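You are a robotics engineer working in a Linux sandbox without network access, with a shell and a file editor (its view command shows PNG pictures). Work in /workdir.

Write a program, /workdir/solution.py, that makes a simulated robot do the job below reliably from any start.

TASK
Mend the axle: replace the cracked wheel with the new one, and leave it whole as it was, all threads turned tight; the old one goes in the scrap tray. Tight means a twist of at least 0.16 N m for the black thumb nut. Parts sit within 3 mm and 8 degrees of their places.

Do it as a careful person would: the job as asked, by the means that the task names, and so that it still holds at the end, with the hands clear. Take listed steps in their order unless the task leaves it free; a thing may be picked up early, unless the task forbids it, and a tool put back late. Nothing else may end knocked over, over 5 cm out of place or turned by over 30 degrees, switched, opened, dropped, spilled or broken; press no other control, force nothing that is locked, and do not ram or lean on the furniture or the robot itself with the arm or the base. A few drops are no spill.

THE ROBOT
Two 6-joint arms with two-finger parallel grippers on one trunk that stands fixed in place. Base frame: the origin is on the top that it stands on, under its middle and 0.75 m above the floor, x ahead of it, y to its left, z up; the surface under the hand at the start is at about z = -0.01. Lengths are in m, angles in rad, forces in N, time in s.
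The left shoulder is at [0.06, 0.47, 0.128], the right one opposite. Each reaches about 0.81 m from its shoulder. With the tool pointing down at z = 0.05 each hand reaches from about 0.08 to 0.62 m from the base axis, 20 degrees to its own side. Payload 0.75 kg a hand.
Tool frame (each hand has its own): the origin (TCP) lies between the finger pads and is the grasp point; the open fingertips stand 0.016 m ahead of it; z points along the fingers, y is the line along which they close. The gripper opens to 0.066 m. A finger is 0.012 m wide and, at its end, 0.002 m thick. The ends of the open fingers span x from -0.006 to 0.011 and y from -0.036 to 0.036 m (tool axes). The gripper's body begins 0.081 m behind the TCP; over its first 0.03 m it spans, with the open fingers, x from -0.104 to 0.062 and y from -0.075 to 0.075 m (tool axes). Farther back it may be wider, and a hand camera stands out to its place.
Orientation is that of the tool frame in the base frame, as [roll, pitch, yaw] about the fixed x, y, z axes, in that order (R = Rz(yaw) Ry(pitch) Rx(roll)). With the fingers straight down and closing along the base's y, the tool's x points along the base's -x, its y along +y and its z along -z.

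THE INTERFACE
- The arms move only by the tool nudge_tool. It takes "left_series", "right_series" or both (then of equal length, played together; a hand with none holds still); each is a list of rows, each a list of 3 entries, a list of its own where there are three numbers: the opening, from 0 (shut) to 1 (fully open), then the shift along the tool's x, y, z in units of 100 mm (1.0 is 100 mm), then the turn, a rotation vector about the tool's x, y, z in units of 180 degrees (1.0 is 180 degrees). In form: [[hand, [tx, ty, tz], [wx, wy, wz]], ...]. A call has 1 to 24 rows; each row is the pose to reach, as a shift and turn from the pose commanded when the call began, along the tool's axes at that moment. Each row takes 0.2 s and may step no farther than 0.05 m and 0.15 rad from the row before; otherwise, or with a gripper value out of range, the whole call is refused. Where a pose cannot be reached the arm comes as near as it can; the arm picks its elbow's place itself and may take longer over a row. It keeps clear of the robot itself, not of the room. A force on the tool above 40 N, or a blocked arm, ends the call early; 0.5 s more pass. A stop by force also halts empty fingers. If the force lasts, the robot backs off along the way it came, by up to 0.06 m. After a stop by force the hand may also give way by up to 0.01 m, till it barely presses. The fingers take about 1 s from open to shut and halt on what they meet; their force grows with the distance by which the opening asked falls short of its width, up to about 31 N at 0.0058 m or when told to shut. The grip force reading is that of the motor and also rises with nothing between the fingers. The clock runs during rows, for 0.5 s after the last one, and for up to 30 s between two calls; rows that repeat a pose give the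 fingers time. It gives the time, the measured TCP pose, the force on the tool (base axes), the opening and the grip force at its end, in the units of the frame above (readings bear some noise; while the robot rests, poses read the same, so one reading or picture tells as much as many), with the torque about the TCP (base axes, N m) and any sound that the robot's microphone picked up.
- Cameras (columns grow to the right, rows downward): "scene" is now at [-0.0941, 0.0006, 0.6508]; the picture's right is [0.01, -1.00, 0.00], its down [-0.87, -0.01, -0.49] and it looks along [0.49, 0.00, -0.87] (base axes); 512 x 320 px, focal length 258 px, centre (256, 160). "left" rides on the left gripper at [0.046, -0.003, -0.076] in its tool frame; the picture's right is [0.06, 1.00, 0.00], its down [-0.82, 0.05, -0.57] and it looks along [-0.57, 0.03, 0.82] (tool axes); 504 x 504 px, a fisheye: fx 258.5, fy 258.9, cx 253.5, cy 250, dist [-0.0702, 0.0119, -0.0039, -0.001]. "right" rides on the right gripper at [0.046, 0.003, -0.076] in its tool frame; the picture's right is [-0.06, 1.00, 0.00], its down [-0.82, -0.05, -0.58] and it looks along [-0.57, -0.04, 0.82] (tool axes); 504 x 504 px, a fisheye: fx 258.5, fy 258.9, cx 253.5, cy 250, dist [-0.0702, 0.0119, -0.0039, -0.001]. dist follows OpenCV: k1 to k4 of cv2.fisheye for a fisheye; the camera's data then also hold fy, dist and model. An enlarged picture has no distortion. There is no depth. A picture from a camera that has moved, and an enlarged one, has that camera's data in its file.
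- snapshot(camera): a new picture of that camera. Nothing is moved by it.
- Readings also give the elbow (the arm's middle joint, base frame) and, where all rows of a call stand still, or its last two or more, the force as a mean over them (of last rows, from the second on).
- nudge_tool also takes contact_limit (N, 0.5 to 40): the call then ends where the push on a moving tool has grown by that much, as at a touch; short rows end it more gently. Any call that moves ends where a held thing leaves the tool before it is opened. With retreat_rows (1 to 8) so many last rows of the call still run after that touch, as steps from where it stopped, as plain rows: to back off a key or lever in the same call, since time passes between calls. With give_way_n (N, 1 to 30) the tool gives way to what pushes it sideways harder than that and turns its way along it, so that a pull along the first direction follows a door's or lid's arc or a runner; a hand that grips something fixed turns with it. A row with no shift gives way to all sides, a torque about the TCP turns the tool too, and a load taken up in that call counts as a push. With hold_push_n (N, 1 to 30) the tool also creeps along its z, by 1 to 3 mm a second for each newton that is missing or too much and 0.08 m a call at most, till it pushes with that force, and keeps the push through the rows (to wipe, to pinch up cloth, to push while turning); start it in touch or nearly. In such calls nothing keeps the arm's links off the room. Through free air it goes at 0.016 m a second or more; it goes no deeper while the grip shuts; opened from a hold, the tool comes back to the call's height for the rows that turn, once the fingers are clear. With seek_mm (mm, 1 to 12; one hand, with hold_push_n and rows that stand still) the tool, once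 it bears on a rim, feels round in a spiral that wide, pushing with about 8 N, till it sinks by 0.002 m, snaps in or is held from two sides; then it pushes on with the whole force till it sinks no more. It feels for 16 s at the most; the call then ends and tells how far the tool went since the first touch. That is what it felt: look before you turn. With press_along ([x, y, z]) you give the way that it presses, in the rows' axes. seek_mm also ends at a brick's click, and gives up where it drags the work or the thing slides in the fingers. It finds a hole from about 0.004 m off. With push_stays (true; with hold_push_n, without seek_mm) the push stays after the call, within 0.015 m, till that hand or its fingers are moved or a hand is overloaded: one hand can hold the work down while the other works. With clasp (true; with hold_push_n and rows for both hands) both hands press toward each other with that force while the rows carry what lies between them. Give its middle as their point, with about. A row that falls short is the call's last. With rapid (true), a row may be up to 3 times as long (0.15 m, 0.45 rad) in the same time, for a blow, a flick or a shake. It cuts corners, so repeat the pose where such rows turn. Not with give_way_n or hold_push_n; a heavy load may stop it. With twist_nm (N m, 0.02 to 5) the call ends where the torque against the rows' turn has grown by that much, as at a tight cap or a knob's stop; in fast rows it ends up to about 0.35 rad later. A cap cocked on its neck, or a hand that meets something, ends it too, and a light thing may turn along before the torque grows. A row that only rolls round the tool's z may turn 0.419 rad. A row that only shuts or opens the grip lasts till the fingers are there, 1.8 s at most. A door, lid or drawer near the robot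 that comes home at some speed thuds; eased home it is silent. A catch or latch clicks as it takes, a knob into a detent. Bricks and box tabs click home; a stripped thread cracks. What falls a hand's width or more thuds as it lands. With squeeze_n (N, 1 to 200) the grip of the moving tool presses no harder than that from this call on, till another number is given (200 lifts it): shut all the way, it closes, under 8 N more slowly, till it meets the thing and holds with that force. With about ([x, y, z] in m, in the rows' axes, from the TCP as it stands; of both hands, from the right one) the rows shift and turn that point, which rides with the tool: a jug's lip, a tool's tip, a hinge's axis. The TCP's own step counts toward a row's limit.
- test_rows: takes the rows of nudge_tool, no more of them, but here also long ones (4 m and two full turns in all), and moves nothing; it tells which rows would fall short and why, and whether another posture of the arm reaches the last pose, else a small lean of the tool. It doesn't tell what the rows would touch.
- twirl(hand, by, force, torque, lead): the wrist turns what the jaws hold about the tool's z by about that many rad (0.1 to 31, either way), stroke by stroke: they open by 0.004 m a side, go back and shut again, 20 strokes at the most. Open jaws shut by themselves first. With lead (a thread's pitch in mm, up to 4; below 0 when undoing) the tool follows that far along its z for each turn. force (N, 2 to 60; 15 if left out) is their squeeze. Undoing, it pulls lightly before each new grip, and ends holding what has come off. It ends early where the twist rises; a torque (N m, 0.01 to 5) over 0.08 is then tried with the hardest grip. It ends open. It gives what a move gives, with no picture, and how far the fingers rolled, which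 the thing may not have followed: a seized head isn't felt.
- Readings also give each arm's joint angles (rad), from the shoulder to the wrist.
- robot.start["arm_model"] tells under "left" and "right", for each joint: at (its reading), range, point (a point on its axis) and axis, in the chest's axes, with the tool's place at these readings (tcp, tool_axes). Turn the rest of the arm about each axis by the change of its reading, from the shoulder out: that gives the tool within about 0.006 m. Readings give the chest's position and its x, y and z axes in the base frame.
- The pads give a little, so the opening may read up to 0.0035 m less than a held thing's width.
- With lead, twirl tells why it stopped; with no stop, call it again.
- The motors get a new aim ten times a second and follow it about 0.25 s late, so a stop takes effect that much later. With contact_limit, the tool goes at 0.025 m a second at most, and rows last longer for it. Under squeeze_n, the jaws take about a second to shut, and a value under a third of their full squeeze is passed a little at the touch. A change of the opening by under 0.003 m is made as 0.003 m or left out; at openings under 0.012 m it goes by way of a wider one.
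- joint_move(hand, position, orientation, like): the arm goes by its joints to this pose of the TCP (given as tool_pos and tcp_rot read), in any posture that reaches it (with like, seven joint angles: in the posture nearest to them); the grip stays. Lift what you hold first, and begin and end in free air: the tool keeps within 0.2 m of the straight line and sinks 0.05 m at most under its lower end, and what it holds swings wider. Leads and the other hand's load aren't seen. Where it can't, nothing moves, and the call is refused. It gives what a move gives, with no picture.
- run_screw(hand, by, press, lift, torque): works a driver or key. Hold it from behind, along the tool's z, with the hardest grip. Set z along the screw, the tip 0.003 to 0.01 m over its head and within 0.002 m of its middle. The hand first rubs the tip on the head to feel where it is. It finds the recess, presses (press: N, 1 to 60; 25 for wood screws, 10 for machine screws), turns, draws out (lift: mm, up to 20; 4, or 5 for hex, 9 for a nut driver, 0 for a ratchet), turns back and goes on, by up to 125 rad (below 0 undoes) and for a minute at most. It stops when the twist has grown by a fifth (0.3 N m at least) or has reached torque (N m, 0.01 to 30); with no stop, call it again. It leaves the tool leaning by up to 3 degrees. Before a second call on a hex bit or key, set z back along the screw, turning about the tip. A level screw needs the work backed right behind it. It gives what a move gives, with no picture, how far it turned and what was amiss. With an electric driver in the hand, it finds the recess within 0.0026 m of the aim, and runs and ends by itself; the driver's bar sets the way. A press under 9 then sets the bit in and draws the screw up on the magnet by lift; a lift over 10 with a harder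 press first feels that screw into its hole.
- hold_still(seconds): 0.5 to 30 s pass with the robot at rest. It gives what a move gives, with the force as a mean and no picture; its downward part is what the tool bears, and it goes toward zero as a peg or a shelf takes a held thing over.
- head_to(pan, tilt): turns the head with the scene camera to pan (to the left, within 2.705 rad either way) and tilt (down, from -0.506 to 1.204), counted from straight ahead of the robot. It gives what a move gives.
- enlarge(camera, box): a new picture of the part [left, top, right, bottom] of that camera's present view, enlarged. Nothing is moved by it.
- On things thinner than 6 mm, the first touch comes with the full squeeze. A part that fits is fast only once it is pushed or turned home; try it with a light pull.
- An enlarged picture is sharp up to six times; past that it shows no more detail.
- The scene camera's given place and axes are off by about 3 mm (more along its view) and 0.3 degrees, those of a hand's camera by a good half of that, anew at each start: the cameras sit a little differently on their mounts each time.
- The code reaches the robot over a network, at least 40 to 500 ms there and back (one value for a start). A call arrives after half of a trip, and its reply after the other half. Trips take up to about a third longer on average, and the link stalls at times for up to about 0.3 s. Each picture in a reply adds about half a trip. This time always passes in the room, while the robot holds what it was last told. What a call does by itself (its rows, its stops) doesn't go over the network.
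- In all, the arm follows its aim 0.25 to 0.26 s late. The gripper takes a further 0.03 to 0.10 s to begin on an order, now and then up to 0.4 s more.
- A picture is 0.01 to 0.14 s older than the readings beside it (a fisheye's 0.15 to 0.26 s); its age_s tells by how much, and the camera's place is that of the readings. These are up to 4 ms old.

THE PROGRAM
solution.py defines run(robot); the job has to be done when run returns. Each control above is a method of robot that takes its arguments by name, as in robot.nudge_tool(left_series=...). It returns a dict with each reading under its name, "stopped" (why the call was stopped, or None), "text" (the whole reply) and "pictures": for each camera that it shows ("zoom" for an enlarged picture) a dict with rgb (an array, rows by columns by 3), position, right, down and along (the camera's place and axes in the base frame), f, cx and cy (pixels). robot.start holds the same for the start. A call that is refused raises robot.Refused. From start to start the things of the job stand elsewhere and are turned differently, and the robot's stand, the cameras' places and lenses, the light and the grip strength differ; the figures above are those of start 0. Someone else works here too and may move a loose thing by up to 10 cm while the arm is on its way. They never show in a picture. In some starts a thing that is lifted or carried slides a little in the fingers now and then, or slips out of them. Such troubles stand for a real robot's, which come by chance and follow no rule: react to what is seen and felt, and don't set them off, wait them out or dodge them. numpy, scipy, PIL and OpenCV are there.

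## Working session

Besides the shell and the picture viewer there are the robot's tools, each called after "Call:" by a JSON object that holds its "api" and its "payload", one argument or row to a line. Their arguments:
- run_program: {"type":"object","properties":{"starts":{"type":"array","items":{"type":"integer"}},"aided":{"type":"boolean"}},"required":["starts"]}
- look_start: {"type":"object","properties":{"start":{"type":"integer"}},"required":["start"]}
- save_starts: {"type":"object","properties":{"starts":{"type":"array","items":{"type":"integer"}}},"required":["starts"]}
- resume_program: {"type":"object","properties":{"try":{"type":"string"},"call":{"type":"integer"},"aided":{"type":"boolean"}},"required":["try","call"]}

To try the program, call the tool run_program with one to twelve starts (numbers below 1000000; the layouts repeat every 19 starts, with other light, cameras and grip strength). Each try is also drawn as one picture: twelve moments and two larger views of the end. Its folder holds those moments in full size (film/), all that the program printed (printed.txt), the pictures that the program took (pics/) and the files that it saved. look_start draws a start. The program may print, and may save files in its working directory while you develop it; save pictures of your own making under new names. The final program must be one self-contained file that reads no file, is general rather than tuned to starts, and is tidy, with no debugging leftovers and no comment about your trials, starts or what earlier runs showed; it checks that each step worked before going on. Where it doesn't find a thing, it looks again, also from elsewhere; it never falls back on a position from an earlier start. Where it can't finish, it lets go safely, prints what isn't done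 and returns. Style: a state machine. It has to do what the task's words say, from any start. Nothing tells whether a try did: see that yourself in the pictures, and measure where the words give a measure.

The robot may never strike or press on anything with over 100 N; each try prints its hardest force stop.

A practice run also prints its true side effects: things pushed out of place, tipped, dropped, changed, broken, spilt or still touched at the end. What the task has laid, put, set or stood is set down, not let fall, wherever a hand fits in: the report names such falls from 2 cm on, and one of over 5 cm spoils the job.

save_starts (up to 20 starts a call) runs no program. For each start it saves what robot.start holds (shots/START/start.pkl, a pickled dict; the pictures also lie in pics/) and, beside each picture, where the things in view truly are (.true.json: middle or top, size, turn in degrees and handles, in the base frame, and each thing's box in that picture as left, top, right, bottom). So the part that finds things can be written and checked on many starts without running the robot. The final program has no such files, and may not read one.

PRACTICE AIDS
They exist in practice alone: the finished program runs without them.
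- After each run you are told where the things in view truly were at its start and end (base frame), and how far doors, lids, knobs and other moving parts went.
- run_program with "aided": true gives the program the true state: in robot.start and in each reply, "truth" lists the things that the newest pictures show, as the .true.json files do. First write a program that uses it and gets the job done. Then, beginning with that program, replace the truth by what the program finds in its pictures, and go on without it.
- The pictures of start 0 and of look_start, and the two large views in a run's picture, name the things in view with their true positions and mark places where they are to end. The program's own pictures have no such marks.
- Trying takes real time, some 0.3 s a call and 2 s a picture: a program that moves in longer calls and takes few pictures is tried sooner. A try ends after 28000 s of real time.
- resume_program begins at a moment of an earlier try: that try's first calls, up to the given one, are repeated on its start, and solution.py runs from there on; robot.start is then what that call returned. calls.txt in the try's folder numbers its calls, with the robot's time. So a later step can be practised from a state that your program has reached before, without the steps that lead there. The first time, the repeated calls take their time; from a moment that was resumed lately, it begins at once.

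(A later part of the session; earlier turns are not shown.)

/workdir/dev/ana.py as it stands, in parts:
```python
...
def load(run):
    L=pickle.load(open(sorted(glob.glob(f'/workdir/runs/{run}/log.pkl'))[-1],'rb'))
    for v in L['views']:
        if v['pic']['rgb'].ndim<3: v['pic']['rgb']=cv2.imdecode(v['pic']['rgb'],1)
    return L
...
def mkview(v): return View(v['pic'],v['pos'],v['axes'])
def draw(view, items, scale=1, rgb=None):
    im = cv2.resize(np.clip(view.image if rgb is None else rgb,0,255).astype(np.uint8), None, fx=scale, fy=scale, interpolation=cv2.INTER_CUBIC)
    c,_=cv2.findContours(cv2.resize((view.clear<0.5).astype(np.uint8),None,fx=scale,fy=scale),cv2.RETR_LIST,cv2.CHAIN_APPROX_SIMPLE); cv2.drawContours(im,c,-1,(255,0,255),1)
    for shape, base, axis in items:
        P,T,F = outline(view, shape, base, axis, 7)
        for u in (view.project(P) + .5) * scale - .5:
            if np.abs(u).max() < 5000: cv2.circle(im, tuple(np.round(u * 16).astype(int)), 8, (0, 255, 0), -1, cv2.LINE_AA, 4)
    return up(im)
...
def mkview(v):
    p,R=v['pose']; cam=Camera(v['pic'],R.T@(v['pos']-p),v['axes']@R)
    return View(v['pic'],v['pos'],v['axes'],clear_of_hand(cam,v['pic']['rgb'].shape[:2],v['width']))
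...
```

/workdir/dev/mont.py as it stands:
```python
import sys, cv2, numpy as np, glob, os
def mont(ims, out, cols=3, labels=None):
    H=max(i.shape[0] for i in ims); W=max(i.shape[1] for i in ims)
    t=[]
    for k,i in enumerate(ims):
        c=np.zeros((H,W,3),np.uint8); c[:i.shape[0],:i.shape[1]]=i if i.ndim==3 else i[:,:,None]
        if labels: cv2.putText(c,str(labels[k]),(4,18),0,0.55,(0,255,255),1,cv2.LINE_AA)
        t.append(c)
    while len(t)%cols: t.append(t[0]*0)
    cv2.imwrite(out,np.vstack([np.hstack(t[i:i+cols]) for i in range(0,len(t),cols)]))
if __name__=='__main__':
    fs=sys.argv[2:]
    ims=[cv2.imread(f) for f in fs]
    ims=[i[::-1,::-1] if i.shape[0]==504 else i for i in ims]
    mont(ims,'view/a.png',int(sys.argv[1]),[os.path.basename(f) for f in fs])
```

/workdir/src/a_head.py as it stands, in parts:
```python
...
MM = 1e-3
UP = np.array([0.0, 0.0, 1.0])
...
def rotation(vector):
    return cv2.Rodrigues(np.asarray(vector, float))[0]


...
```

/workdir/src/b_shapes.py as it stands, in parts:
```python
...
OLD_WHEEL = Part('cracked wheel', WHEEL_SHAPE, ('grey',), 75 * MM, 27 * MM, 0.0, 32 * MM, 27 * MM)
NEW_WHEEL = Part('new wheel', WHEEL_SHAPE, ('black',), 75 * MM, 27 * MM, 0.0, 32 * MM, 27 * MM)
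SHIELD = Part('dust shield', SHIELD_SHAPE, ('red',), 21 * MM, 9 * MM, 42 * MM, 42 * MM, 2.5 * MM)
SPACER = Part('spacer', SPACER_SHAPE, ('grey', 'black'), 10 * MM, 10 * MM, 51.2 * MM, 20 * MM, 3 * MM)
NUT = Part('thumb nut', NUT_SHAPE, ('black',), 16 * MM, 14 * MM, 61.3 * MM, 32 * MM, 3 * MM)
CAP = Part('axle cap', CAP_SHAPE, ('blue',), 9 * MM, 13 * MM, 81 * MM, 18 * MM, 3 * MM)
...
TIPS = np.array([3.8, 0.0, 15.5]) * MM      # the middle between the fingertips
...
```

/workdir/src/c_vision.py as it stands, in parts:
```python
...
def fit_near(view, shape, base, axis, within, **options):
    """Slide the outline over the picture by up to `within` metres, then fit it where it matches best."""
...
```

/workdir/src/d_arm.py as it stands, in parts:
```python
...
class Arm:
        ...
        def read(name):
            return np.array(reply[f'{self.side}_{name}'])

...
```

```bash
cd /workdir && sed -n 1,330p src/f_job.py
```

```text
# ---------------------------------------------------------------------------------------------
# The job


class State(Enum):
    FIND_AXLE = auto()
    CALIBRATE = auto()
    SURVEY = auto()
    INSPECT = auto()
    GRIP_ON_AXLE = auto()
    UNSCREW = auto()
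    LIFT_OFF = auto()
    SET_ASIDE = auto()
    SCRAP = auto()
    SEARCH = auto()
    PICK_UP = auto()
    PUT_ON = auto()
    SCREW_DOWN = auto()
    PRESS_HOME = auto()
    NEXT_STEP = auto()
    RECOVER = auto()
    GIVE_UP = auto()
    WITHDRAW = auto()
    DONE = auto()


OFF, ON = 'take off', 'put on'
STEPS = ((OFF, CAP), (OFF, NUT), (OFF, SPACER), (OFF, SHIELD), (OFF, OLD_WHEEL),
         (ON, NEW_WHEEL), (ON, SHIELD), (ON, SPACER), (ON, NUT), (ON, CAP))
STATES_PER_STEP = 36        # a step that has taken more is given up
ROUGH_TABLE_LEVEL = -0.01
TRAVEL_HEIGHT = 0.17        # over the table, for whatever hangs lowest from a hand
HOVER = 0.05                # over the pose in which a thing is gripped or let go
# Poses to see the axle from: distance short of it, height over its shoulder, lean, yaw.
CALIBRATION_POSES = ((0.06, 0.16, 0.2, 0), (0.06, 0.135, 0, 1.5), (0.06, 0.135, 0, -1.5), (0.12, 0.13, 0, 0),
                     (0.12, 0.09, 0.35, 0), (0.04, 0.135, 0, 0), (0, 0.135, 0.3, 0))
INSPECTION_POSES = ((0.06, 0.125, 0, 0), (0.09, 0.125, 0.2, 0), (0.03, 0.13, 0, 0.7), (0.03, 0.13, 0, -0.7))
STROKE = 5.4                # rad that the wrist turns the nut with one grip
TIGHT, AIMED_TWIST = 0.19, 0.26     # N m on the nut: the least to accept, and what to aim for


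class Job:
    """The state machine: each state is the method of its name, and returns the state that follows."""

    def __init__(self, robot):
        self.robot = robot
        self.arms = [Arm(robot, 'left'), Arm(robot, 'right')]
        self.arm = None             # the arm at work; the other one waits at its lookout
        self.steps, self.effort = list(STEPS), 0
        self.records, self.axle, self.table = [], None, None
        self.sighted = None         # where the step's part was last seen on the axle
        self.held, self.lean = None, 0.0    # the held part in the tool's frame, and the lean it was taken with
        self.fast = False           # whether the step's part has been turned tight or pressed home

    def run(self):
        state = State.FIND_AXLE
        while state is not State.DONE:
            state = self.advance(state)

    def advance(self, state):
        self.effort += 1
        try:
            state = getattr(self, state.name.lower())()
        except (Trouble, self.robot.Refused) as trouble:
            print(f'{state.name}: {trouble}')
            state = State.RECOVER
        return State.GIVE_UP if self.effort > STATES_PER_STEP and state is not State.DONE else state

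    @property
    def part(self):
        return self.steps[0][1]

    @property
    def taking_off(self):
        return self.steps[0][0] == OFF

    # Getting about

    def use(self, arm):
        if arm is not self.arm and self.arm is not None:
            self.go_to_lookout()
        self.arm = arm
        return arm

    def nearest_arm(self, *points):
        return min(self.arms, key=lambda arm: max(arm.reach(point) for point in points))

    def aloft(self, position):
        """A point at travel height over a position, far enough out for the elbow not to swing back."""
        hanging = TIPS[2] + (self.part.grip_height if self.held else 0.0)
        level = ROUGH_TABLE_LEVEL if self.axle is None else self.axle[2] - SHOULDER_HEIGHT
        return (position + max(0.0, 0.31 - self.arm.reach(position)) * self.arm.outward(position)
                + max(0.0, level + TRAVEL_HEIGHT + hanging - position[2]) * UP)

    def travel(self, position, axes):
        """Go up, across and down to a pose."""
        here = self.arm.pose[0]
        if np.linalg.norm(self.aloft(here) - here) > 8 * MM:
            self.arm.move(self.aloft(here))
        if np.linalg.norm(self.aloft(position) - position) > 8 * MM:
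            self.arm.move(self.aloft(position), axes)
        self.arm.move(position, axes)

    def go_to_lookout(self):
        """Take the arm high up to its own side, clear of the other one."""
        shoulder = self.arm.chain.shoulder
        y = (0.0 if self.axle is None else self.axle[1]) + 0.28 * self.arm.sign
        lookout = np.array([shoulder[0] + np.sqrt(max(0.31 ** 2 - (y - shoulder[1]) ** 2, 0.02)), y, 0.34])
        self.travel(lookout, self.arm.facing(lookout))

    def look_round(self):
        position = self.arm.pose[0]
        for yaw in (0.7, -0.7, 0.0):
            self.arm.move(position, self.arm.facing(position, yaw=yaw))
            yield self.arm.look()

    def face_axle(self, short, height, lean, yaw):
        arm = self.arm
        short = max(short, arm.reach(self.axle) - 0.5 - 0.25 * lean)
        self.travel(self.axle - short * arm.outward(self.axle) + height * UP, arm.facing(self.axle, lean, yaw))

    def best_axes(self, place, lean):
        """The best way to turn the hand for the step's part at a place, and how awkward that still is."""
        arm, part = self.arm, self.part
        if flat_distance(place, self.axle) < 10 * MM:
            axes = arm.facing(place, lean)
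            return arm.strain(self.axle + (AXLE_LENGTH + part.grip_height + 0.018) * UP - axes @ TIPS, axes), axes
        options = []
        for yaw in sorted(np.linspace(-2.5, 2.5, 15), key=abs):
            axes = arm.facing(place, lean, yaw)
            position = place + part.grip_height * UP - axes @ TIPS
            clearance = self.table.clearance(part, position + hand_outline(part.opening) @ axes.T)
            awkward = arm.strain(position + HOVER * UP, axes) + 30 * max(0.0, 0.015 - clearance)
            options.append((awkward + 0.01 * abs(yaw), axes))
            if awkward == 0:
                break
        return min(options, key=lambda option: option[0])

    def plan_grip(self, place):
        """Choose the arm and the lean for taking the step's part from a place to its goal; returns the tool's axes."""
        goal = self.table.tray if self.part is OLD_WHEEL else self.axle
        self.use(self.nearest_arm(place, goal))
        self.lean = min((0.0, 0.2, 0.3, 0.4, 0.5),
                        key=lambda lean: self.best_axes(place, lean)[0] + self.best_axes(goal, lean)[0] + 0.4 * lean)
        return self.best_axes(place, self.lean)[1]

    def carrying_pose(self, place, axes):
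        """The tool's pose, near the given axes, in which the held part stands upright at a place."""
        axes = turn_between(axes @ self.held.axis, UP) @ axes
        return place - axes @ self.held.base, axes

    # Seeing

    def record_axle(self, arm, view):
        """Add what a picture shows of the assembled axle to the calibration; tells whether it shows it."""
        found = find_stack(view, ROUGH_TABLE_LEVEL if self.axle is None else self.axle[2] - SHOULDER_HEIGHT)
        if found.quality < 0.5 and self.axle is not None:
            found = fit_near(view, STACK_SHAPE, self.axle, UP, 15 * MM)
        if found.quality < 0.5:
            return False
        middle = found.base + NUT.seat * found.axis
        self.records.append((arm, arm.angles, view.axes @ (middle - view.position), view.axes @ found.axis))
        self.axle = fit_arm_errors(self.records) - NUT.seat * UP
        return True

    def sight_axle(self, view):
        """Where the axle stands for the arm as it is now, going by the parts under the step's one."""
        found = fit_shape(view, axle_below(self.part.seat), self.axle, UP, (12, 8, 5, 3, 2, 2),
                          [0.01, 0.01, 0.3 * MM if self.part.seat else 0.01 * MM], 1e-4)
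        trusted = found.quality > CLEARLY_SEEN and np.linalg.norm(found.base - self.axle) < 4 * MM
        return found.base if trusted else self.axle

    def sight_on_axle(self):
        """The step's part on the axle: its place, and how far it is over its seat; None if it is not there."""
        part = self.part
        for pose in INSPECTION_POSES:
            self.face_axle(*pose)
            view = self.arm.look_at(self.axle + max(part.seat, 0.04) * UP, max(0.05, 1.1 * part.radius))
            axle = self.sight_axle(view)
            centred = 0.03 * MM if part.seat else 0.01
            fits = [fit_shape(view, part.shape, axle + height * UP, UP, (6, 4, 3, 2, 2), [centred, centred, 0.01], 0.01)
                    for height in np.arange(part.seat, AXLE_LENGTH, 2 * MM)]
            found = max(fits, key=lambda fit: fit.quality * (flat_distance(fit.base, axle) < 3 * MM))
            if found.quality > CLEARLY_SEEN and has_colour(view, part, found.base):
                return found.base, found.base[2] - axle[2] - part.seat
        return None

    def sight_held(self):
        """Measure anew how the part sits in the fingers; returns the picture."""
        position, axes = self.arm.pose
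        base, axis = position + axes @ self.held.base, axes @ self.held.axis
        view = self.arm.look_at(base, self.part.radius + 0.022)
        found = fit_near(view, self.part.shape, base, axis, 6 * MM, reaches=(10, 8, 6, 4, 3, 2, 2),
                         shift_sd=[0.02, 0.02, 0.5 * MM], tilt_sd=0.01)
        if found.quality < CLEARLY_SEEN:
            raise Trouble(f'the {self.part.name} does not show as expected in the fingers')
        self.held = Sighting(axes.T @ (found.base - position), axes.T @ found.axis, found.quality)
        return view

    def places_to_try(self):
        """Where the step's part may lie: where it last was, then wherever a look from above suggests."""
        part, last = self.part, self.table.places.get(self.part)
        if last is not None:
            yield last
        for arm in sorted(self.arms, key=lambda arm: arm is not self.arm):
            self.use(arm)
            self.go_to_lookout()
            for place in list(self.table.likely_places(list(self.look_round()), part))[:5]:
                self.use(arm)
                self.go_to_lookout()
                found = sight_lying(arm.look_at(place, part.radius + 0.025), part, place)
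                if found is not None:
                    yield np.r_[found[:2], place[2]]

    # Handling

    def grip_part(self, place, axes):
        """Come down round the step's part and shut the fingers on it."""
        arm, part = self.arm, self.part
        position = place + (part.grip_height + 5 * MM * self.lean) * UP - axes @ TIPS
        arm.set_opening(part.opening)
        arm.settle(position + 22 * MM * UP, axes, 2.5 * MM, 4 * MM)
        arm.settle(position + 4 * MM * UP, axes, 1 * MM)
        left = arm.lower(position)
        if left > 4 * MM:
            raise Trouble(f'the fingers met something before they were round the {part.name}')
        if left > 0.5 * MM:
            arm.relax()
        arm.grip(part.grip_width)
        position, axes = arm.pose
        self.held = Sighting(axes.T @ (place - position) * [1, 0, 1], axes.T @ UP, 1.0)

    def let_go(self):
        self.arm.relax()
        self.held = None
        self.arm.set_opening(max(self.part.opening, self.arm.opening))

    def set_down(self, place, axes):
        """Lower the held part until it stands on a place, and let go."""
        arm = self.arm
        position, axes = self.carrying_pose(place, axes)
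        arm.settle(position + 8 * MM * UP, axes, 3 * MM, 4 * MM)
        if arm.lower(position - 8 * MM * UP) > 14 * MM:
            raise Trouble(f'something is in the way of the {self.part.name}')
        position, axes = arm.pose
        self.table.places[self.part] = np.r_[(position + axes @ self.held.base)[:2], place[2]]
        self.let_go()
        arm.move(position + HOVER * UP, speed=0.05)

    def thread_on(self, axle, axes):
        """Try round the axle's tip until the held part slides over it."""
        arm, step = self.arm, 1 * MM if self.part.seat else 2 * MM
        for offset in np.vstack([np.zeros((2, 3)), circle(step, 6), circle(2 * step, 8)]):
            position, upright = self.carrying_pose(axle + offset + AXLE_LENGTH * UP, axes)
            arm.settle(position + 5 * MM * UP, upright, 0.4 * MM)
            if arm.lower(position - 8 * MM * UP) < 3 * MM:
                return
            arm.relax()
            arm.move(arm.pose[0] + 9 * MM * UP, speed=0.03)
        raise Trouble(f'the {self.part.name} does not go over the axle')

    def grip_nut(self, place, rolled):
        """Take a new grip on the nut with the wrist rolled to an angle; returns the twist of rolling freely."""
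        arm = self.arm
        self.let_go()
        arm.roll(rolled - arm.rolled)
        friction = abs(arm.moment[2])
        axes = turn_between(arm.pose[1][:, 2], -UP) @ arm.pose[1]
        arm.settle(place + (TIPS[2] + NUT.grip_height) * UP, axes, 1.2 * MM)
        arm.grip(NUT.grip_width)
        return friction

    def tighten(self, friction):
        """Turn the gripped nut on in small steps while the twist grows; returns the highest twist reached."""
        twists = [self.arm.moment[2] - friction]
        while len(twists) < 5 or twists[-1] > twists[-5] + 0.03:
            if np.mean(twists[-2:]) > AIMED_TWIST or self.arm.rolled > STROKE / 2 + 0.25:
                break
            self.arm.roll(0.04)
            twists.append(self.arm.moment[2] - friction)
        return np.convolve(twists, [0.5, 0.5]).max()

    # States

    def find_axle(self):
        for arm in self.arms:
            self.record_axle(arm, arm.look())
        for self.arm in self.arms:
            self.go_to_lookout()
        for arm in self.arms:
            if self.axle is None:
                self.use(arm)
                any(self.record_axle(arm, view) for view in self.look_round())
        if self.axle is None:
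            raise Trouble('the axle is not to be seen')
        return State.CALIBRATE

    def calibrate(self):
        for arm in self.arms:
            self.use(arm)
            for pose in CALIBRATION_POSES:
                self.face_axle(*pose)
                if not self.record_axle(arm, arm.look_at(self.axle + 0.04 * UP, 0.075)):
                    self.record_axle(arm, arm.look())
            if sum(record[0] is arm for record in self.records) < 5:
                raise Trouble(f'the {arm.side} camera has not seen the axle often enough')
        self.table = Table(self.axle)
        return State.SURVEY

    def survey(self):
        working, views = self.arm, []
        for self.arm in sorted(self.arms, key=lambda arm: arm is not working):
            self.go_to_lookout()
            views += self.look_round()
        self.arm = working
        self.table.chart(views)
        return self.carry_on() if self.held else State.INSPECT

    def carry_on(self):
        """The state that takes the held part to its goal."""
        return State.SCRAP if self.part is OLD_WHEEL else State.SET_ASIDE if self.taking_off else State.PUT_ON

    def inspect(self):
        part = self.part
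        self.use(self.nearest_arm(self.axle) if part.seat else self.arm).set_opening(FULL_OPENING)
        found = self.sight_on_axle()
        if found is None:
            return State.SEARCH
```

```bash
cd /workdir && sed -n 331,700p src/f_job.py; cat dev/hooks.py dev/build.sh dev/ana.py
```

```text
        self.sighted, proud = found
        if not self.taking_off:
            if part is NUT and not self.fast and part.seat + proud < THREAD_START + 3 * MM:
                return State.SCREW_DOWN
            if part is CAP and not self.fast and proud < 5 * MM:
                return State.PRESS_HOME
            if proud < 2 * MM:
                return State.NEXT_STEP
        self.fast = False
        return State.UNSCREW if part is NUT else State.GRIP_ON_AXLE

    def grip_on_axle(self):
        axes = self.plan_grip(self.sighted)
        self.travel(self.aloft(self.sighted - axes @ TIPS), axes)
        self.grip_part(self.sighted, axes)
        if not self.arm.pull(14, 20, 26, 32, 38):
            self.let_go()
            raise Trouble(f'the {self.part.name} does not come off')
        return State.LIFT_OFF

    def unscrew(self):
        arm, place, lead = self.arm, self.sighted, THREAD_PITCH * STROKE / (2 * np.pi)
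        self.approach_nut()
        for _ in range(14):
            self.grip_nut(place, STROKE / 2)
            arm.roll(-0.8, step=0.1)
            arm.roll(0.8 - STROKE, -lead)
            place = place + lead * UP
            position, axes = arm.pose
            if place[2] > self.axle[2] + THREAD_START - 2.5 * MM and arm.pull(16):
                self.held, self.lean = Sighting(axes.T @ (place - position) * UP, -UP, 1.0), 0.0
                return State.LIFT_OFF
        raise Trouble('the nut does not come off its thread')

    def approach_nut(self):
        axes = self.arm.facing(self.axle)
        self.travel(self.aloft(self.sighted), axes)
        self.arm.set_opening(NUT.opening)
        self.arm.settle(self.sighted + (TIPS[2] + NUT.grip_height + 3 * MM) * UP, axes, 2 * MM)

    def lift_off(self):
        arm = self.arm
        for _ in range(20):
            position, axes = arm.pose
            base = position + axes @ self.held.base
            if base[2] > self.axle[2] + AXLE_LENGTH + 8 * MM:
                self.sight_held()
                return self.carry_on()
            if arm.force[2] < -30:
                break
            arm.correct(0.7 * (self.axle - base) * FLAT + 8 * MM * UP)
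        raise Trouble(f'the {self.part.name} sticks on the axle')

    def set_aside(self):
        for spot in self.table.free_spots(self.arm)[:150]:
            awkward, axes = self.best_axes(spot, self.lean)
            if awkward < 0.05:
                break
        else:
            raise Trouble(f'there is no free place for the {self.part.name}')
        self.travel(*self.carrying_pose(spot + HOVER * UP, axes))
        self.sight_held()
        self.set_down(spot, axes)
        return State.SEARCH

    def scrap(self):
        tray = self.table.tray
        axes = self.best_axes(tray, self.lean)[1]
        self.travel(*self.carrying_pose(tray + HOVER * UP, axes))
        self.sight_held()
        if self.arm.lower(self.carrying_pose(tray + 10 * MM * UP, self.arm.pose[1])[0], 4 * MM) > 3 * MM:
            raise Trouble('the cracked wheel does not go into the tray')
        self.set_down(tray, axes)
        return State.SEARCH

    def search(self):
        part = self.part
        for place in self.places_to_try():
            axes = self.plan_grip(place)
            hover = place + (part.grip_height + HOVER) * UP - axes @ TIPS
            if np.linalg.norm(hover - self.arm.pose[0]) > 0.02 or not self.taking_off:
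                self.travel(hover, axes)
            self.arm.set_opening(FULL_OPENING)
            found = sight_lying(self.arm.look_at(place, part.radius + 0.03), part, place)
            if found is not None:
                self.table.places[part] = found
                scrapped = self.table.over_tray(found, 5 * MM - part.radius)
                return State.NEXT_STEP if self.taking_off and (part is not OLD_WHEEL or scrapped) else State.PICK_UP
        raise Trouble(f'the {part.name} is not to be found')

    def pick_up(self):
        place = self.table.places[self.part]
        self.grip_part(place, self.arm.pose[1])
        self.arm.move(self.arm.pose[0] + HOVER * UP, speed=0.05)
        self.sight_held()
        del self.table.places[self.part]
        return self.carry_on()

    def put_on(self):
        arm, part = self.arm, self.part
        axes = arm.facing(self.axle, self.lean)
        self.travel(*self.carrying_pose(self.axle + (AXLE_LENGTH + 18 * MM) * UP, axes))
        self.sight_held()
        arm.settle(*self.carrying_pose(self.axle + (AXLE_LENGTH + 8 * MM) * UP, axes), 1.5 * MM)
        axle = self.sight_axle(arm.look_at(self.axle + 0.04 * UP, 0.06))
        self.thread_on(axle, axes)
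        rest = THREAD_START if part is NUT else part.seat
        if arm.lower(self.carrying_pose(axle + (rest - 2 * MM) * UP, axes)[0], 3 * MM) > 16 * MM:
            return State.LIFT_OFF
        self.let_go()
        arm.move(arm.pose[0] + 25 * MM * UP, speed=0.05)
        return State.INSPECT

    def screw_down(self):
        arm, place, frictions = self.arm, self.sighted, []
        turn, lead = STROKE / 3, THREAD_PITCH * STROKE / (6 * np.pi)
        self.approach_nut()
        for _ in range(14):
            frictions.append(self.grip_nut(place, -STROKE / 2))
            arm.relax(8)
            while arm.rolled < STROKE / 2 - 0.3:
                stopped = arm.roll(min(turn, STROKE / 2 - arm.rolled), lead, 0.1, twist_nm=0.12)
                if stopped or arm.moment[2] - np.median(frictions) > 0.13:
                    if self.tighten(np.median(frictions)) > TIGHT:
                        self.fast = True
                        self.let_go()
                        return State.INSPECT
            place = np.r_[place[:2], max(place[2] - 3 * lead, self.axle[2] + NUT.seat)]
        raise Trouble('the nut does not get tight')

    def press_home(self):
        arm, axes = self.arm, self.arm.facing(self.axle)
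        top = self.sighted + 15 * MM * UP - axes @ TIPS
        arm.set_opening(0)
        arm.settle(top + 6 * MM * UP, axes)
        arm.lower(top - 4 * MM * UP)
        for _ in range(12):
            if 'snap' in arm.heard or arm.force[2] > 33 or arm.pose[0][2] < top[2] - 5 * MM:
                break
            arm.press(3.5)
        self.fast = 'snap' in arm.heard or arm.force[2] > 33
        arm.relax()
        arm.move(top + 15 * MM * UP, speed=0.05)
        return State.INSPECT

    def next_step(self):
        del self.steps[0]
        self.effort, self.fast = 0, False
        for arm in self.arms:
            arm.heard = ''
        if not self.steps:
            return State.WITHDRAW
        return State.INSPECT if self.taking_off else State.SEARCH

    def recover(self):
        """Stop pushing and get clear, then find out how things stand."""
        arm = self.arm
        if self.table is None:
            return State.FIND_AXLE
        if self.held and arm.least_width:
            arm.relax()
        else:
            self.let_go()
        position = arm.pose[0]
        arm.move(position + min(HOVER, (self.aloft(position) - position)[2]) * UP, speed=0.05)
        return State.SURVEY if self.held or self.table.tray is None else State.INSPECT

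    def give_up(self):
        if self.held:
            with suppress(Trouble, self.robot.Refused):
                self.set_aside()
        print('Not done:', ', '.join(f'{way} the {part.name}' for way, part in self.steps))
        return self.withdraw()

    def withdraw(self):
        with suppress(Trouble, self.robot.Refused):
            self.arm.relax()
            self.arm.set_opening(FULL_OPENING)
            self.go_to_lookout()
        return State.DONE


def run(robot):
    Job(robot).run()

# ---- dev hooks
import pickle, traceback, base64, zlib, sys, io
np.set_printoptions(precision=1, suppress=True, linewidth=200)
class Spy:
    def __init__(s, robot):
        s._r = robot; s.start = robot.start; s.Refused = robot.Refused; s.n = 0; s.log = []; s.views = []; s.truth = {}; s.last = robot.start; s.tag = ''; s.cks = {}
        s._truth(robot.start)
    def _truth(s, rep):
        s.now = {th['name']: th for th in rep.get('truth') or [] if 'centre' in th}
        s.truth.update(s.now)
    def __getattr__(s, name):
        def call(**kw):
            rep = getattr(s._r, name)(**kw); s.n += 1; s._truth(rep)
            if 'clock' in rep: s.last = rep
            f = sys._getframe(1); st = []
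            while f and f.f_code.co_name not in ('advance', 'run'): st.append(f.f_code.co_name); f = f.f_back
            s.stack = '/'.join(x for x in st[::-1] if not x.startswith(('_', '<')) and x not in ('send', 'play', 'ease_by'))
            s.log.append((s.n, name, kw, {k: v for k, v in rep.items() if k != 'pictures'}, s.tag, s.stack))
            extra = [l for l in rep['text'].split('\n') if not l.startswith(('clock', 'left_', 'right_', 'chest', 'head pan', 'left joints allow', 'right joints allow', 'taken', 'hardest press', 'stops so far', 'stopped in')) and 'times; it has' not in l]
            if extra or rep['stopped']: print(f'  <{s.n} {s.stack}>', (rep['stopped'] or '')[:110], ' | '.join(extra))
            return rep
        return call
    def save(s):
        for v in s.views: v['pic'] = dict(v['pic'], rgb=cv2.imencode('.png', np.asarray(v['pic']['rgb'], np.uint8))[1])
        pickle.dump(dict(log=s.log, views=s.views, start=s.start, cks=s.cks, poses=POSES), open('log.pkl', 'wb'))
POSES = {}
def _wrap(cls, name, after):
    f = getattr(cls, name)
    def _w(self, *a, **k):
        r = f(self, *a, **k); after(self, r, *a); return r
    setattr(cls, name, _w)
def _view(self, v, picture):
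    r = self.robot
    r.views.append(dict(n=r.n, tag=r.tag, stack=r.__dict__.get('stack'), side=self.side, pic=picture, pos=v.position, axes=v.axes, angles=self.angles, errors=self.errors.copy(), pose=self.pose, width=self.width, truth=dict(r.now)))
_wrap(Arm, 'view_of', _view)
def _note(self, r, rep): POSES[self.robot.n] = (self.side, *self.pose, self.force, self.moment, self.width, self.angles)
_wrap(Arm, 'note', _note)
def say(job, *a): print(f'    [{job.robot.n}]', *a)
_wrap(Job, 'sight_held', lambda j, r: say(j, 'held', j.held.base * 1e3, np.degrees((j.arm.pose[1] @ j.held.axis)[:2]), round(j.held.quality, 2), 'w', round(j.arm.width * 1e3, 1)))
_wrap(Job, 'sight_axle', lambda j, r, v: say(j, 'axle', (r - j.axle) * 1e3))
_wrap(Job, 'sight_on_axle', lambda j, r: say(j, 'on axle', r and ((r[0] - j.axle) * 1e3, round(float(r[1]) * 1e3, 1))))
_wrap(Job, 'tighten', lambda j, r, f: say(j, 'tighten', round(r, 2), 'friction', round(f, 2)))
_wrap(Job, 'plan_grip', lambda j, r, p: say(j, 'plan', j.arm.side, 'lean', j.lean, 'at', p * 1e3, 'yaw', round(rotation_vector(r @ j.arm.facing(p, j.lean).T)[2], 1)))
_wrap(Arm, 'lower', lambda a, r, *k: say(a, 'lower left', round(r * 1e3, 1), a.force))
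_wrap(Job, 'calibrate', lambda j, r: say(j, 'axle', j.axle * 1e3, [sum(r[0] is a for r in j.records) for a in j.arms], *[np.degrees(a.errors[:9]) for a in j.arms]))
_wrap(Job, 'survey', lambda j, r: say(j, 'tray', j.table.tray * 1e3, {p.name: v * 1e3 for p, v in j.table.places.items()}))
_PARTS = {p.name: p for p in (OLD_WHEEL, NEW_WHEEL, SHIELD, SPACER, NUT, CAP)}
_CLASSES = {c.__name__: c for c in (Job, Arm, Chain, Table, Sighting)}
def dump_job(job):
    class P(pickle.Pickler):
        def persistent_id(s, o):
            if isinstance(o, Spy): return 'robot'
            if isinstance(o, Part): return o.name
            if isinstance(o, type) and o.__name__ in _CLASSES: return o.__name__
            if isinstance(o, np.ndarray) and o.shape == (504, 504, 3): return 'rgb'
    b = io.BytesIO(); P(b).dump(job); return base64.b64encode(zlib.compress(b.getvalue()))
def load_job(data, robot):
    class U(pickle.Unpickler):
        def persistent_load(s, k): return robot if k == 'robot' else np.zeros((504, 504, 3)) if k == 'rgb' else _PARTS.get(k) or _CLASSES[k]
    return U(io.BytesIO(zlib.decompress(base64.b64decode(data)))).load()
CK = None; STOP = lambda job, state: False
def run(robot):
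    robot = Spy(robot)
    try:
        if CK: robot.n, name, data = CK; job = load_job(data, robot); state = State[name]
        else: job = Job(robot); state = State.FIND_AXLE
        while state is not State.DONE:
            robot.tag = f'{state.name} {job.part.name if job.steps else ""}'
            robot.cks[robot.n] = (robot.n, state.name, dump_job(job))
            if STOP(job, state): break
            if state is not State.NEXT_STEP: print(f"[{robot.n}] t={robot.last['clock']:.0f} {robot.tag}")
            state = job.advance(state)
        print('END', robot.n, robot.last['clock'], 'steps left', len(job.steps))
    except Exception:
        traceback.print_exc(file=sys.stdout)
    finally:
        robot.save()
#!/bin/bash
# usage: build.sh [RUN CALL] ; env STOP='python expr'
cd /workdir; cat src/*.py dev/hooks.py > solution.py
if [ -n "$1" ]; then python - "$1" "$2" >> solution.py <<'P'
import sys,glob,pickle
L=pickle.load(open(sorted(glob.glob(f'runs/{sys.argv[1]}*/log.pkl'))[-1],'rb')); print('CK =',repr(L['cks'][int(sys.argv[2])]))
P
fi
[ -n "$STOP" ] && echo "STOP = lambda job, state: $STOP" >> solution.py
python -c "import solution"
import sys; sys.path.insert(0,'/workdir/dev')
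import pickle, glob, numpy as np, cv2
from mont import mont
src=''.join(open(f).read() for f in sorted(glob.glob('/workdir/src/*.py')))
exec(compile(src,'core','exec'))
np.set_printoptions(precision=2, suppress=True, linewidth=200)
def load(run):
    L=pickle.load(open(sorted(glob.glob(f'/workdir/runs/{run}/log.pkl'))[-1],'rb'))
    for v in L['views']:
        if v['pic']['rgb'].ndim<3: v['pic']['rgb']=cv2.imdecode(v['pic']['rgb'],1)
    return L
def up(p): return np.ascontiguousarray((p['rgb'] if isinstance(p,dict) else p)[::-1,::-1,::-1]).astype(np.uint8)
def mkview(v): return View(v['pic'],v['pos'],v['axes'])
def draw(view, items, scale=1, rgb=None):
    im = cv2.resize(np.clip(view.image if rgb is None else rgb,0,255).astype(np.uint8), None, fx=scale, fy=scale, interpolation=cv2.INTER_CUBIC)
    c,_=cv2.findContours(cv2.resize((view.clear<0.5).astype(np.uint8),None,fx=scale,fy=scale),cv2.RETR_LIST,cv2.CHAIN_APPROX_SIMPLE); cv2.drawContours(im,c,-1,(255,0,255),1)
    for shape, base, axis in items:
        P,T,F = outline(view, shape, base, axis, 7)
        for u in (view.project(P) + .5) * scale - .5:
            if np.abs(u).max() < 5000: cv2.circle(im, tuple(np.round(u * 16).astype(int)), 8, (0, 255, 0), -1, cv2.LINE_AA, 4)
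    return up(im)
def rd(rep,h): return np.array(rep[h+'_tool_pos']), Rotation.from_euler('xyz',rep[h+'_tcp_rot']).as_matrix()
COL=[(0,0,220),(0,160,0),(220,0,0),(0,160,220),(200,0,200),(100,100,100)]
def plot(series,W=1500,H=240,grid=None,title=''):
    S=np.array(series,float); lo,hi=np.nanmin(S),np.nanmax(S); im=np.full((H,W,3),255,np.uint8)
    Y=lambda y:H-5-(y-lo)/(hi-lo+1e-9)*(H-10)
    if grid:
        for g in np.arange(np.ceil(lo/grid),hi/grid)*grid:
            cv2.line(im,(0,int(Y(g))),(W,int(Y(g))),(0,0,0) if abs(g)<1e-9 else (220,220,220)); cv2.putText(im,'%g'%g,(W-30,int(Y(g))),0,0.35,(0,0,0))
    for s,c in zip(S,COL):
        pts=np.c_[np.arange(len(s))*(W-35)/len(s)+3,Y(s)].astype(np.int32); cv2.polylines(im,[pts],False,c,1,cv2.LINE_AA)
        for q in pts: cv2.circle(im,tuple(int(x) for x in q),1,c,-1)
    cv2.putText(im,title,(5,12),0,0.45,(0,0,0)); im[-1]=0
    return im
def mkview(v):
    p,R=v['pose']; cam=Camera(v['pic'],R.T@(v['pos']-p),v['axes']@R)
    return View(v['pic'],v['pos'],v['axes'],clear_of_hand(cam,v['pic']['rgb'].shape[:2],v['width']))
def ringmap(view,base,axis,rs,hs,part=None):
    x=unit((view.position-base)-axis*((view.position-base)@axis)); F=np.array([x,np.cross(axis,x),axis])
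    a=np.linspace(-np.pi,np.pi,120,endpoint=False) if part is None else np.linspace(-part,part,60)
    out=np.zeros((len(hs),len(rs)))
    for i,h in enumerate(hs):
        P=base+np.stack(np.broadcast_arrays(rs[:,None]*np.cos(a),rs[:,None]*np.sin(a),h),-1)@F*MM
        T=np.broadcast_to(np.c_[-np.sin(a),np.cos(a),0*a]@F,P.shape)
        px,al,ac=outline_pixels(view,P.reshape(-1,3),T.reshape(-1,3)); px=px.reshape(len(rs),-1,2); ac=ac.reshape(px.shape)
        g=np.linalg.norm(sample(view.image,px+.5*ac)-sample(view.image,px-.5*ac),axis=-1); out[i]=(g/(g+8)).mean(1)
    from scipy.ndimage import maximum_filter
    pk=np.argwhere((out==maximum_filter(out,9))); pk=sorted(pk,key=lambda q:-out[tuple(q)])[:7]
    return [(round(float(rs[j]),1),round(float(hs[i]),1),round(float(out[i,j]),2)) for i,j in pk]
import json
def shot(n):
    st=pickle.load(open(f'/workdir/shots/{n}/start.pkl','rb')); T={}
    for c in('scene','left','right'):
        d=json.load(open(f'/workdir/shots/{n}/pics/000_{c}.true.json')); d=d if isinstance(d,list) else d.get('things',d)
        T.update({t['name']:t for t in d if 'centre' in t})
    class Rb: start=st
    return Rb,T
def topimg(im): return np.ascontiguousarray(np.clip(im,0,255)[::-1,::-1,::-1]).astype(np.uint8)
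def gpx(p): c=(np.asarray(p)[:2]-CORNER)/CELL; return int(GRID.shape[1]-1-c[1]),int(GRID.shape[0]-1-c[0])

def ck(L,n=None):
    import io,zlib,base64
    P={p.name:p for p in (OLD_WHEEL,NEW_WHEEL,SHIELD,SPACER,NUT,CAP)}
    class U(pickle.Unpickler):
        def persistent_load(s,k): return None if k=='robot' else np.zeros((504,504,3)) if k=='rgb' else P.get(k) or globals()[k]
    k=max(c for c in L['cks'] if n is None or c<=n)
    return U(io.BytesIO(zlib.decompress(base64.b64decode(L['cks'][k][2])))).load()
```

```bash
cd /workdir && cut -c1-200 runs/022_start0/printed.txt | head -80; cat dev/pv.py dev/tr.py; python dev/pv.py 022 149 153 173
```

```text
[0] t=0 FIND_AXLE axle cap
[4] t=6 CALIBRATE axle cap
    [40] axle [256.6 -27.6  54.5] [8, 8] [ 0.1 -1.5  1.1  1.7  0.7 -5.1  0.4 -0.  -1.9] [ 0.7 -1.7  1.2  0.1  1.  -1.2  0.9 -0.7 -0.9]
[40] t=82 SURVEY axle cap
    [54] tray [ 224.  -220.    -1.5] {'new wheel': array([352. , 140. ,  -5.5])}
[54] t=108 INSPECT axle cap
    [57] axle [0.1 0.2 0.1]
    [57] on axle (array([ 0.1,  0.2, 81.6]), 0.5)
[57] t=115 GRIP_ON_AXLE axle cap
    [57] plan right lean 0.0 at [256.7 -27.4 136.1] yaw 0.0
    [67] lower left 0.3 [3.5 8.4 0.6]
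  <71 grip_on_axle/pull/relax>  heard: pop
[71] t=130 LIFT_OFF axle cap
    [72] held [ 6.4  0.1 16.2] [-1.7 -2.7] 0.78 w 16.1
[72] t=130 SET_ASIDE axle cap
    [75] held [ 6.5  0.1 16.1] [0.1 0. ] 0.79 w 16.1
    [80] lower left 10.2 [-0.2 -0.6  6.7]
[83] t=150 SEARCH axle cap
    [83] plan right lean 0.0 at [  89.8 -109.5   -5.5] yaw -2.1
[85] t=152 INSPECT thumb nut
    [89] axle [ 0.2 -0.5  0.2]
    [89] on axle (array([ 0.2, -0.5, 62.6]), 1.1)
[89] t=161 UNSCREW thumb nut
[145] t=282 LIFT_OFF thumb nut
    [149] held [-0.8  0.  16.8] [-0.9 -0.8] 0.8 w 30.1
[149] t=285 SET_ASIDE thumb nut
SET_ASIDE: the thumb nut does not show as expected in the fingers
[153] t=298 RECOVER thumb nut
[155] t=302 SURVEY thumb nut
    [170] tray [ 224.  -220.    -1.5] {'new wheel': array([352. , 140. ,  -5.5]), 'axle cap': array([  91.1, -107.8,   -4.8])}
[170] t=327 SET_ASIDE thumb nut
    [173] held [ 1.9  0.2 16.9] [-0.1 -0.2] 0.38 w 29.8
    [175] lower left 17.8 [-1.5 -2.2  7.4]
SET_ASIDE: something is in the way of the thumb nut
[175] t=339 RECOVER thumb nut
[177] t=342 SURVEY thumb nut
    [192] tray [ 226.  -220.    -1.5] {'new wheel': array([352. , 140. ,  -5.5]), 'axle cap': array([  91.1, -107.8,   -4.8])}
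[192] t=369 SET_ASIDE thumb nut
    [196] held [ 1.8  0.2 17.1] [0.4 0. ] 0.41 w 29.8
    [199] lower left 15.2 [ 0.1 -0.6 10.3]
SET_ASIDE: something is in the way of the thumb nut
[199] t=386 RECOVER thumb nut
[201] t=388 SURVEY thumb nut
    [217] tray [ 224.  -220.    -1.5] {'new wheel': array([352. , 140. ,  -5.5]), 'axle cap': array([  91.1, -107.8,   -4.8])}
[217] t=419 SET_ASIDE thumb nut
SET_ASIDE: the thumb nut does not show as expected in the fingers
[221] t=432 RECOVER thumb nut
[223] t=435 SURVEY thumb nut
    [239] tray [ 224.  -222.    -1.5] {'new wheel': array([352. , 140. ,  -5.5]), 'axle cap': array([  91.1, -107.8,   -4.8])}
[239] t=466 SET_ASIDE thumb nut
    [243] held [ 1.9  0.3 17.1] [-0.3  0.3] 0.39 w 29.8
    [246] lower left 17.7 [-0.8  1.  14.3]
SET_ASIDE: something is in the way of the thumb nut
[246] t=482 RECOVER thumb nut
END 248 484.7 steps left 9
exec(open('/workdir/dev/ana.py').read())
L=load(sys.argv[1]+'*'); a=sys.argv[2:]
V=[v for v in L['views'] if any(x==str(v['n']) or (not x.isdigit() and x in v['tag']) for x in a)][:20]
mont([cv2.resize(up(v['pic']),(380,380)) for v in V],'/workdir/view/a.png',cols=min(len(V),4),labels=[f"{v['n']} {v['tag']}" for v in V])
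exec(open('/workdir/dev/ana.py').read())
np.set_printoptions(precision=1,suppress=True,linewidth=200)
L=load(sys.argv[1]+'*'); a,b=int(sys.argv[2]),int(sys.argv[3]); ax=ck(L).axle
f=lambda v,k=1:' '.join(f'{x:.{k}f}' for x in v)
for n,name,kw,rep,tag,st in L['log']:
    if a<=n<=b and n in L['poses']:
        side,p,R,F,M,w,q=L['poses'][n]; row=kw.get(side+'_series',[[0,[0,0,0],[0,0,0]]])[-1]
        print(n,'/'.join(st.split('/')[-2:]),'cmd',f(R@np.array(row[1])*100),'| p',f((p-ax)*1e3),'| tilt',f(np.degrees(R[:2,2])),'r',f(q[5:],2),'| F',f(F),'Mz',f(M[2:],2),'w',f([w*1e3]))
```

View /workdir/view/a.png

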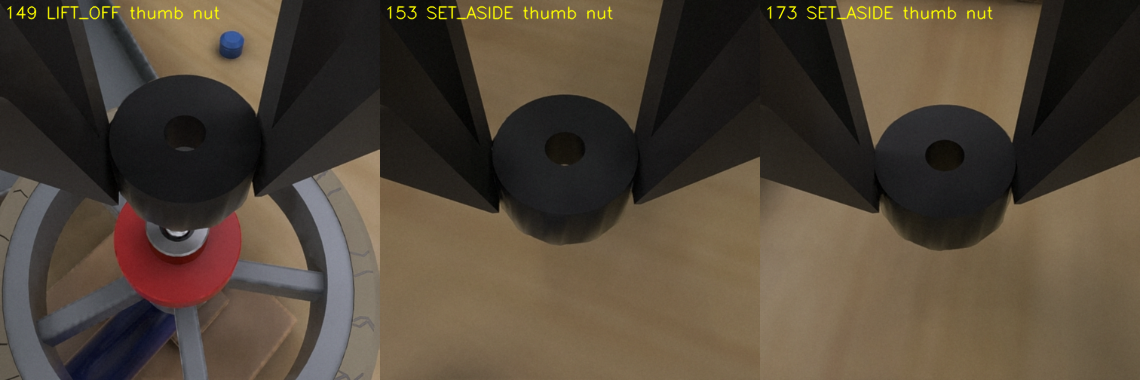

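```bash
cd /workdir && cat > /tmp/a.py <<'E'
exec(open('dev/ana.py').read())
L=load('022*'); ims=[]
for v in L['views']:
    if 'sight_held' in (v['stack'] or '') and 'nut' in v['tag']:
        view=mkview(v); p,R=v['pose']; out=[]
        for dz in (0,3,6,9):
          for t in (-0.3,-0.15,0,0.15,0.3):
            base=p+R@np.array([-0.8,0,16.8+dz])*MM; axis=R@rotation([0,t,0])@-UP
            f=fit_near(view,NUT.shape,base,axis,6*MM,reaches=(10,8,6,4,3,2,2),shift_sd=[0.02,0.02,0.01],tilt_sd=0.2)
            out.append(f)
        out.sort(key=lambda f:-f.quality)
        for f in out[:3]: print(v['n'],R.T@(f.base-p)*1e3,np.degrees(R.T@f.axis)[:2],round(f.quality,2))
        ims.append(draw(view,[(NUT.shape,out[0].base,out[0].axis)],rgb=np.clip(v['pic']['rgb']*1.8,0,255)))
mont([cv2.resize(i,(500,500)) for i in ims[:3]],'view/a.png',cols=3)
E
time python /tmp/a.py
```

```text
149 [-0.48  0.01 16.47] [-0.75  0.35] 0.81
149 [-0.5   0.   16.48] [-0.73  0.36] 0.81
149 [-0.48 -0.   16.46] [-0.75  0.39] 0.81
153 [ 0.04 -0.02 20.13] [-4.37  0.03] 0.78
153 [ 0.04 -0.02 20.12] [-4.38  0.03] 0.78
153 [ 0.04 -0.02 20.12] [-4.38  0.02] 0.78
173 [ 0.57 -0.01 23.38] [-7.44 -0.07] 0.82
173 [ 0.57 -0.   23.37] [-7.42 -0.08] 0.82
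173 [ 0.56 -0.01 23.38] [-7.41 -0.07] 0.82
196 [ 0.52 -0.05 23.38] [-7.24  0.17] 0.85
196 [ 0.52 -0.05 23.38] [-7.24  0.17] 0.85
196 [ 0.52 -0.04 23.38] [-7.24  0.14] 0.85
221 [-0.96 -0.03 23.02] [0.35 0.18] 0.75
221 [-0.97 -0.02 23.03] [0.41 0.13] 0.74
221 [-0.97 -0.02 23.03] [0.4  0.13] 0.74
243 [-0.4   0.   25.36] [-2.98 -0.02] 0.81
243 [-0.4   0.   25.36] [-2.97 -0.02] 0.81
243 [-0.4   0.01 25.36] [-2.97 -0.07] 0.81
real	0m7.014s
user	0m6.842s
sys	0m0.623s
```

View /workdir/view/a.png

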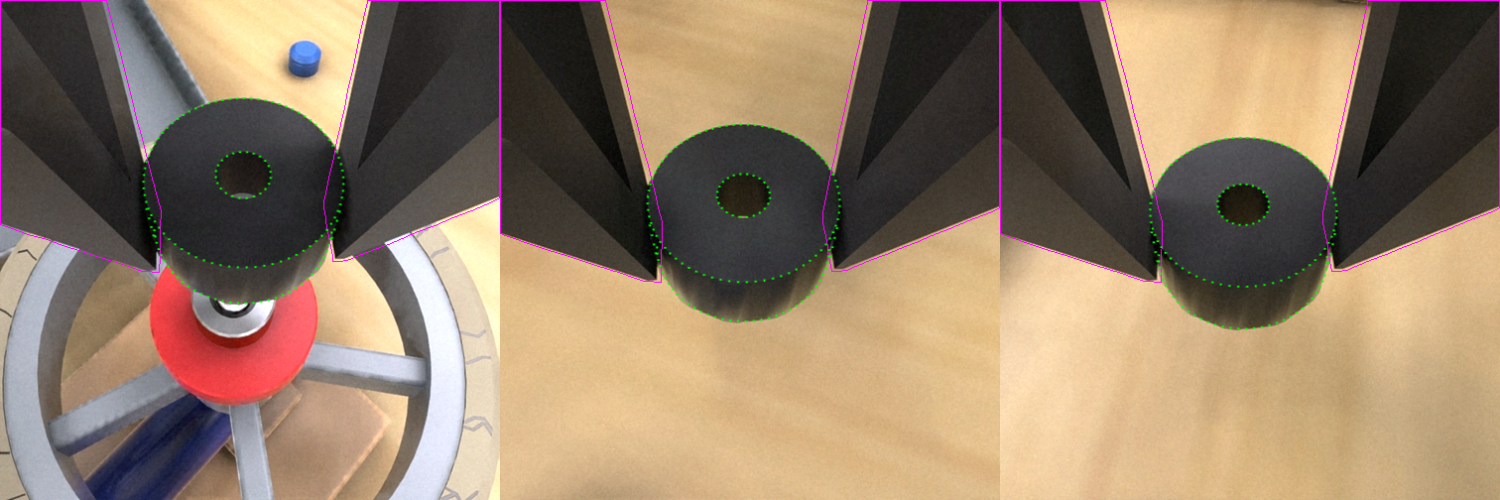

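```bash
cd /workdir && cat > /tmp/a.py <<'E'
exec(open('dev/ana.py').read())
P={p.name:p for p in (OLD_WHEEL,NEW_WHEEL,SHIELD,SPACER,NUT,CAP)}
for run in ('021*','022*'):
  L=load(run)
  for v in L['views']:
    if 'sight_held' in (v['stack'] or ''):
        part=P[v['tag'].split(' ',1)[1]]
        view=mkview(v); p,R=v['pose']; s=''
        for dz in (0,5,-4):
            base=p+R@(TIPS*[part is not NUT,1,1]+UP*(part.grip_height+dz*MM)); axis=UP
            f=fit_near(view,part.shape,base,axis,6*MM,reaches=(12,10,8,6,4,3,2,2),shift_sd=[0.02,0.02,0.005],tilt_sd=0.05)
            s+=f' | {np.round(R.T@(f.base-p)*1e3,1)} {np.round(np.degrees(R.T@f.axis)[:2],1)} {f.quality:.2f}'
        print(v['n'],part.name[:9],s)
E
time python /tmp/a.py
```

```text
71 axle cap  | [ 3.6 -0.1 12.3] [ 1.5 -0.1] 0.77 | [ 8.6  2.2 23. ] [-1.4 -3.1] 0.24 | [ 3.6 -0.1 12.3] [ 1.5 -0.2] 0.77
74 axle cap  | [ 3.5 -0.1 12.5] [ 1.5 -0. ] 0.77 | [ 2.1 -0.3 16.3] [0.5 0.1] 0.48 | [ 3.5 -0.1 12.5] [ 1.5 -0. ] 0.77
222 thumb nut  | [ 0.3 -0.1 15.9] [ 0.5 -0.3] 0.78 | [ 0.3 -0.1 15.9] [ 0.4 -0.3] 0.78 | [ 0.3 -0.1 15.9] [ 0.4 -0.3] 0.78
227 thumb nut  | [ 0.3 -0.  16. ] [ 0.6 -0.4] 0.75 | [ 0.3 -0.  16. ] [ 0.6 -0.4] 0.75 | [ 0.3 -0.  16. ] [ 0.6 -0.4] 0.75
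258 spacer  | [ 4.6  0.1 14.5] [0.9 0.1] 0.86 | [ 1.3 -0.2 24.2] [-2.4 -0.3] 0.52 | [ 4.7  0.  14.5] [0.9 0.1] 0.86
261 spacer  | [ 4.5  0.  15.1] [0.6 0.2] 0.88 | [ 4.5  0.  15.1] [0.6 0.2] 0.88 | [ 4.5  0.  15.1] [0.6 0.2] 0.88
297 dust shie  | [ 4.2 -0.1 12.3] [1.2 0.3] 0.89 | [ 4.2 -0.1 12.3] [1.2 0.4] 0.89 | [ 4.2 -0.1 12.3] [1.2 0.3] 0.89
300 dust shie  | [ 4.4 -0.  16.2] [2.4 0.1] 0.90 | [ 4.4  0.  16.2] [2.4 0.1] 0.89 | [ 4.4 -0.  16.2] [2.4 0.1] 0.90
332 cracked w  | [ 3.3  0.  39.8] [-0.4 -0.1] 0.80 | [ 4.9  1.1 43.2] [-3.4 -2.6] 0.39 | [ 3.3  0.  39.8] [-0.4 -0.1] 0.80
335 cracked w  | [ 3.3  0.  39.8] [-0.4 -0. ] 0.81 | [ 3.3  0.  39.8] [-0.4 -0.1] 0.81 | [ 3.3  0.  39.8] [-0.4 -0. ] 0.81
72 axle cap  | [ 6.5  0.1 15.9] [0.2 0. ] 0.78 | [ 5.  -0.1 20.5] [-1.7  0.6] 0.53 | [ 6.5  0.1 15.9] [0.2 0. ] 0.78
75 axle cap  | [ 6.5  0.1 16.1] [0.1 0.3] 0.79 | [ 5.  -0.1 20.6] [-0.9  0.3] 0.53 | [ 6.5  0.1 16.1] [0.1 0.3] 0.79
149 thumb nut  | [-0.5  0.  16.5] [-0.7  0.3] 0.80 | [-0.5  0.  16.5] [-0.7  0.3] 0.80 | [-0.5  0.  16.5] [-0.7  0.3] 0.81
153 thumb nut  | [ 0.  -0.  20.1] [-4.3  0. ] 0.77 | [ 0.  -0.  20.1] [-4.3  0. ] 0.77 | [ 0.  -0.  20.1] [-4.3  0. ] 0.77
173 thumb nut  | [ 0.5 -0.  23.4] [-7.3 -0.1] 0.81 | [ 0.5 -0.  23.4] [-7.3 -0.1] 0.81 | [ 0.6 -0.  23.4] [-7.4 -0.1] 0.81
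196 thumb nut  | [ 0.5 -0.  23.4] [-7.2  0.2] 0.83 | [ 0.5 -0.  23.4] [-7.2  0.1] 0.83 | [ 1.7 -0.  17.8] [-0.8  1. ] 0.40
221 thumb nut  | [-1. -0. 23.] [0.4 0.2] 0.74 | [-1. -0. 23.] [0.4 0.2] 0.74 | [-1. -0. 23.] [0.4 0.2] 0.74
243 thumb nut  | [-0.4  0.  25.4] [-2.9 -0.1] 0.81 | [-0.4  0.  25.4] [-3. -0.] 0.80 | [ 1.7  0.3 18.4] [-1.4 -0. ] 0.43
real	0m5.198s
user	0m5.099s
sys	0m0.424s
```

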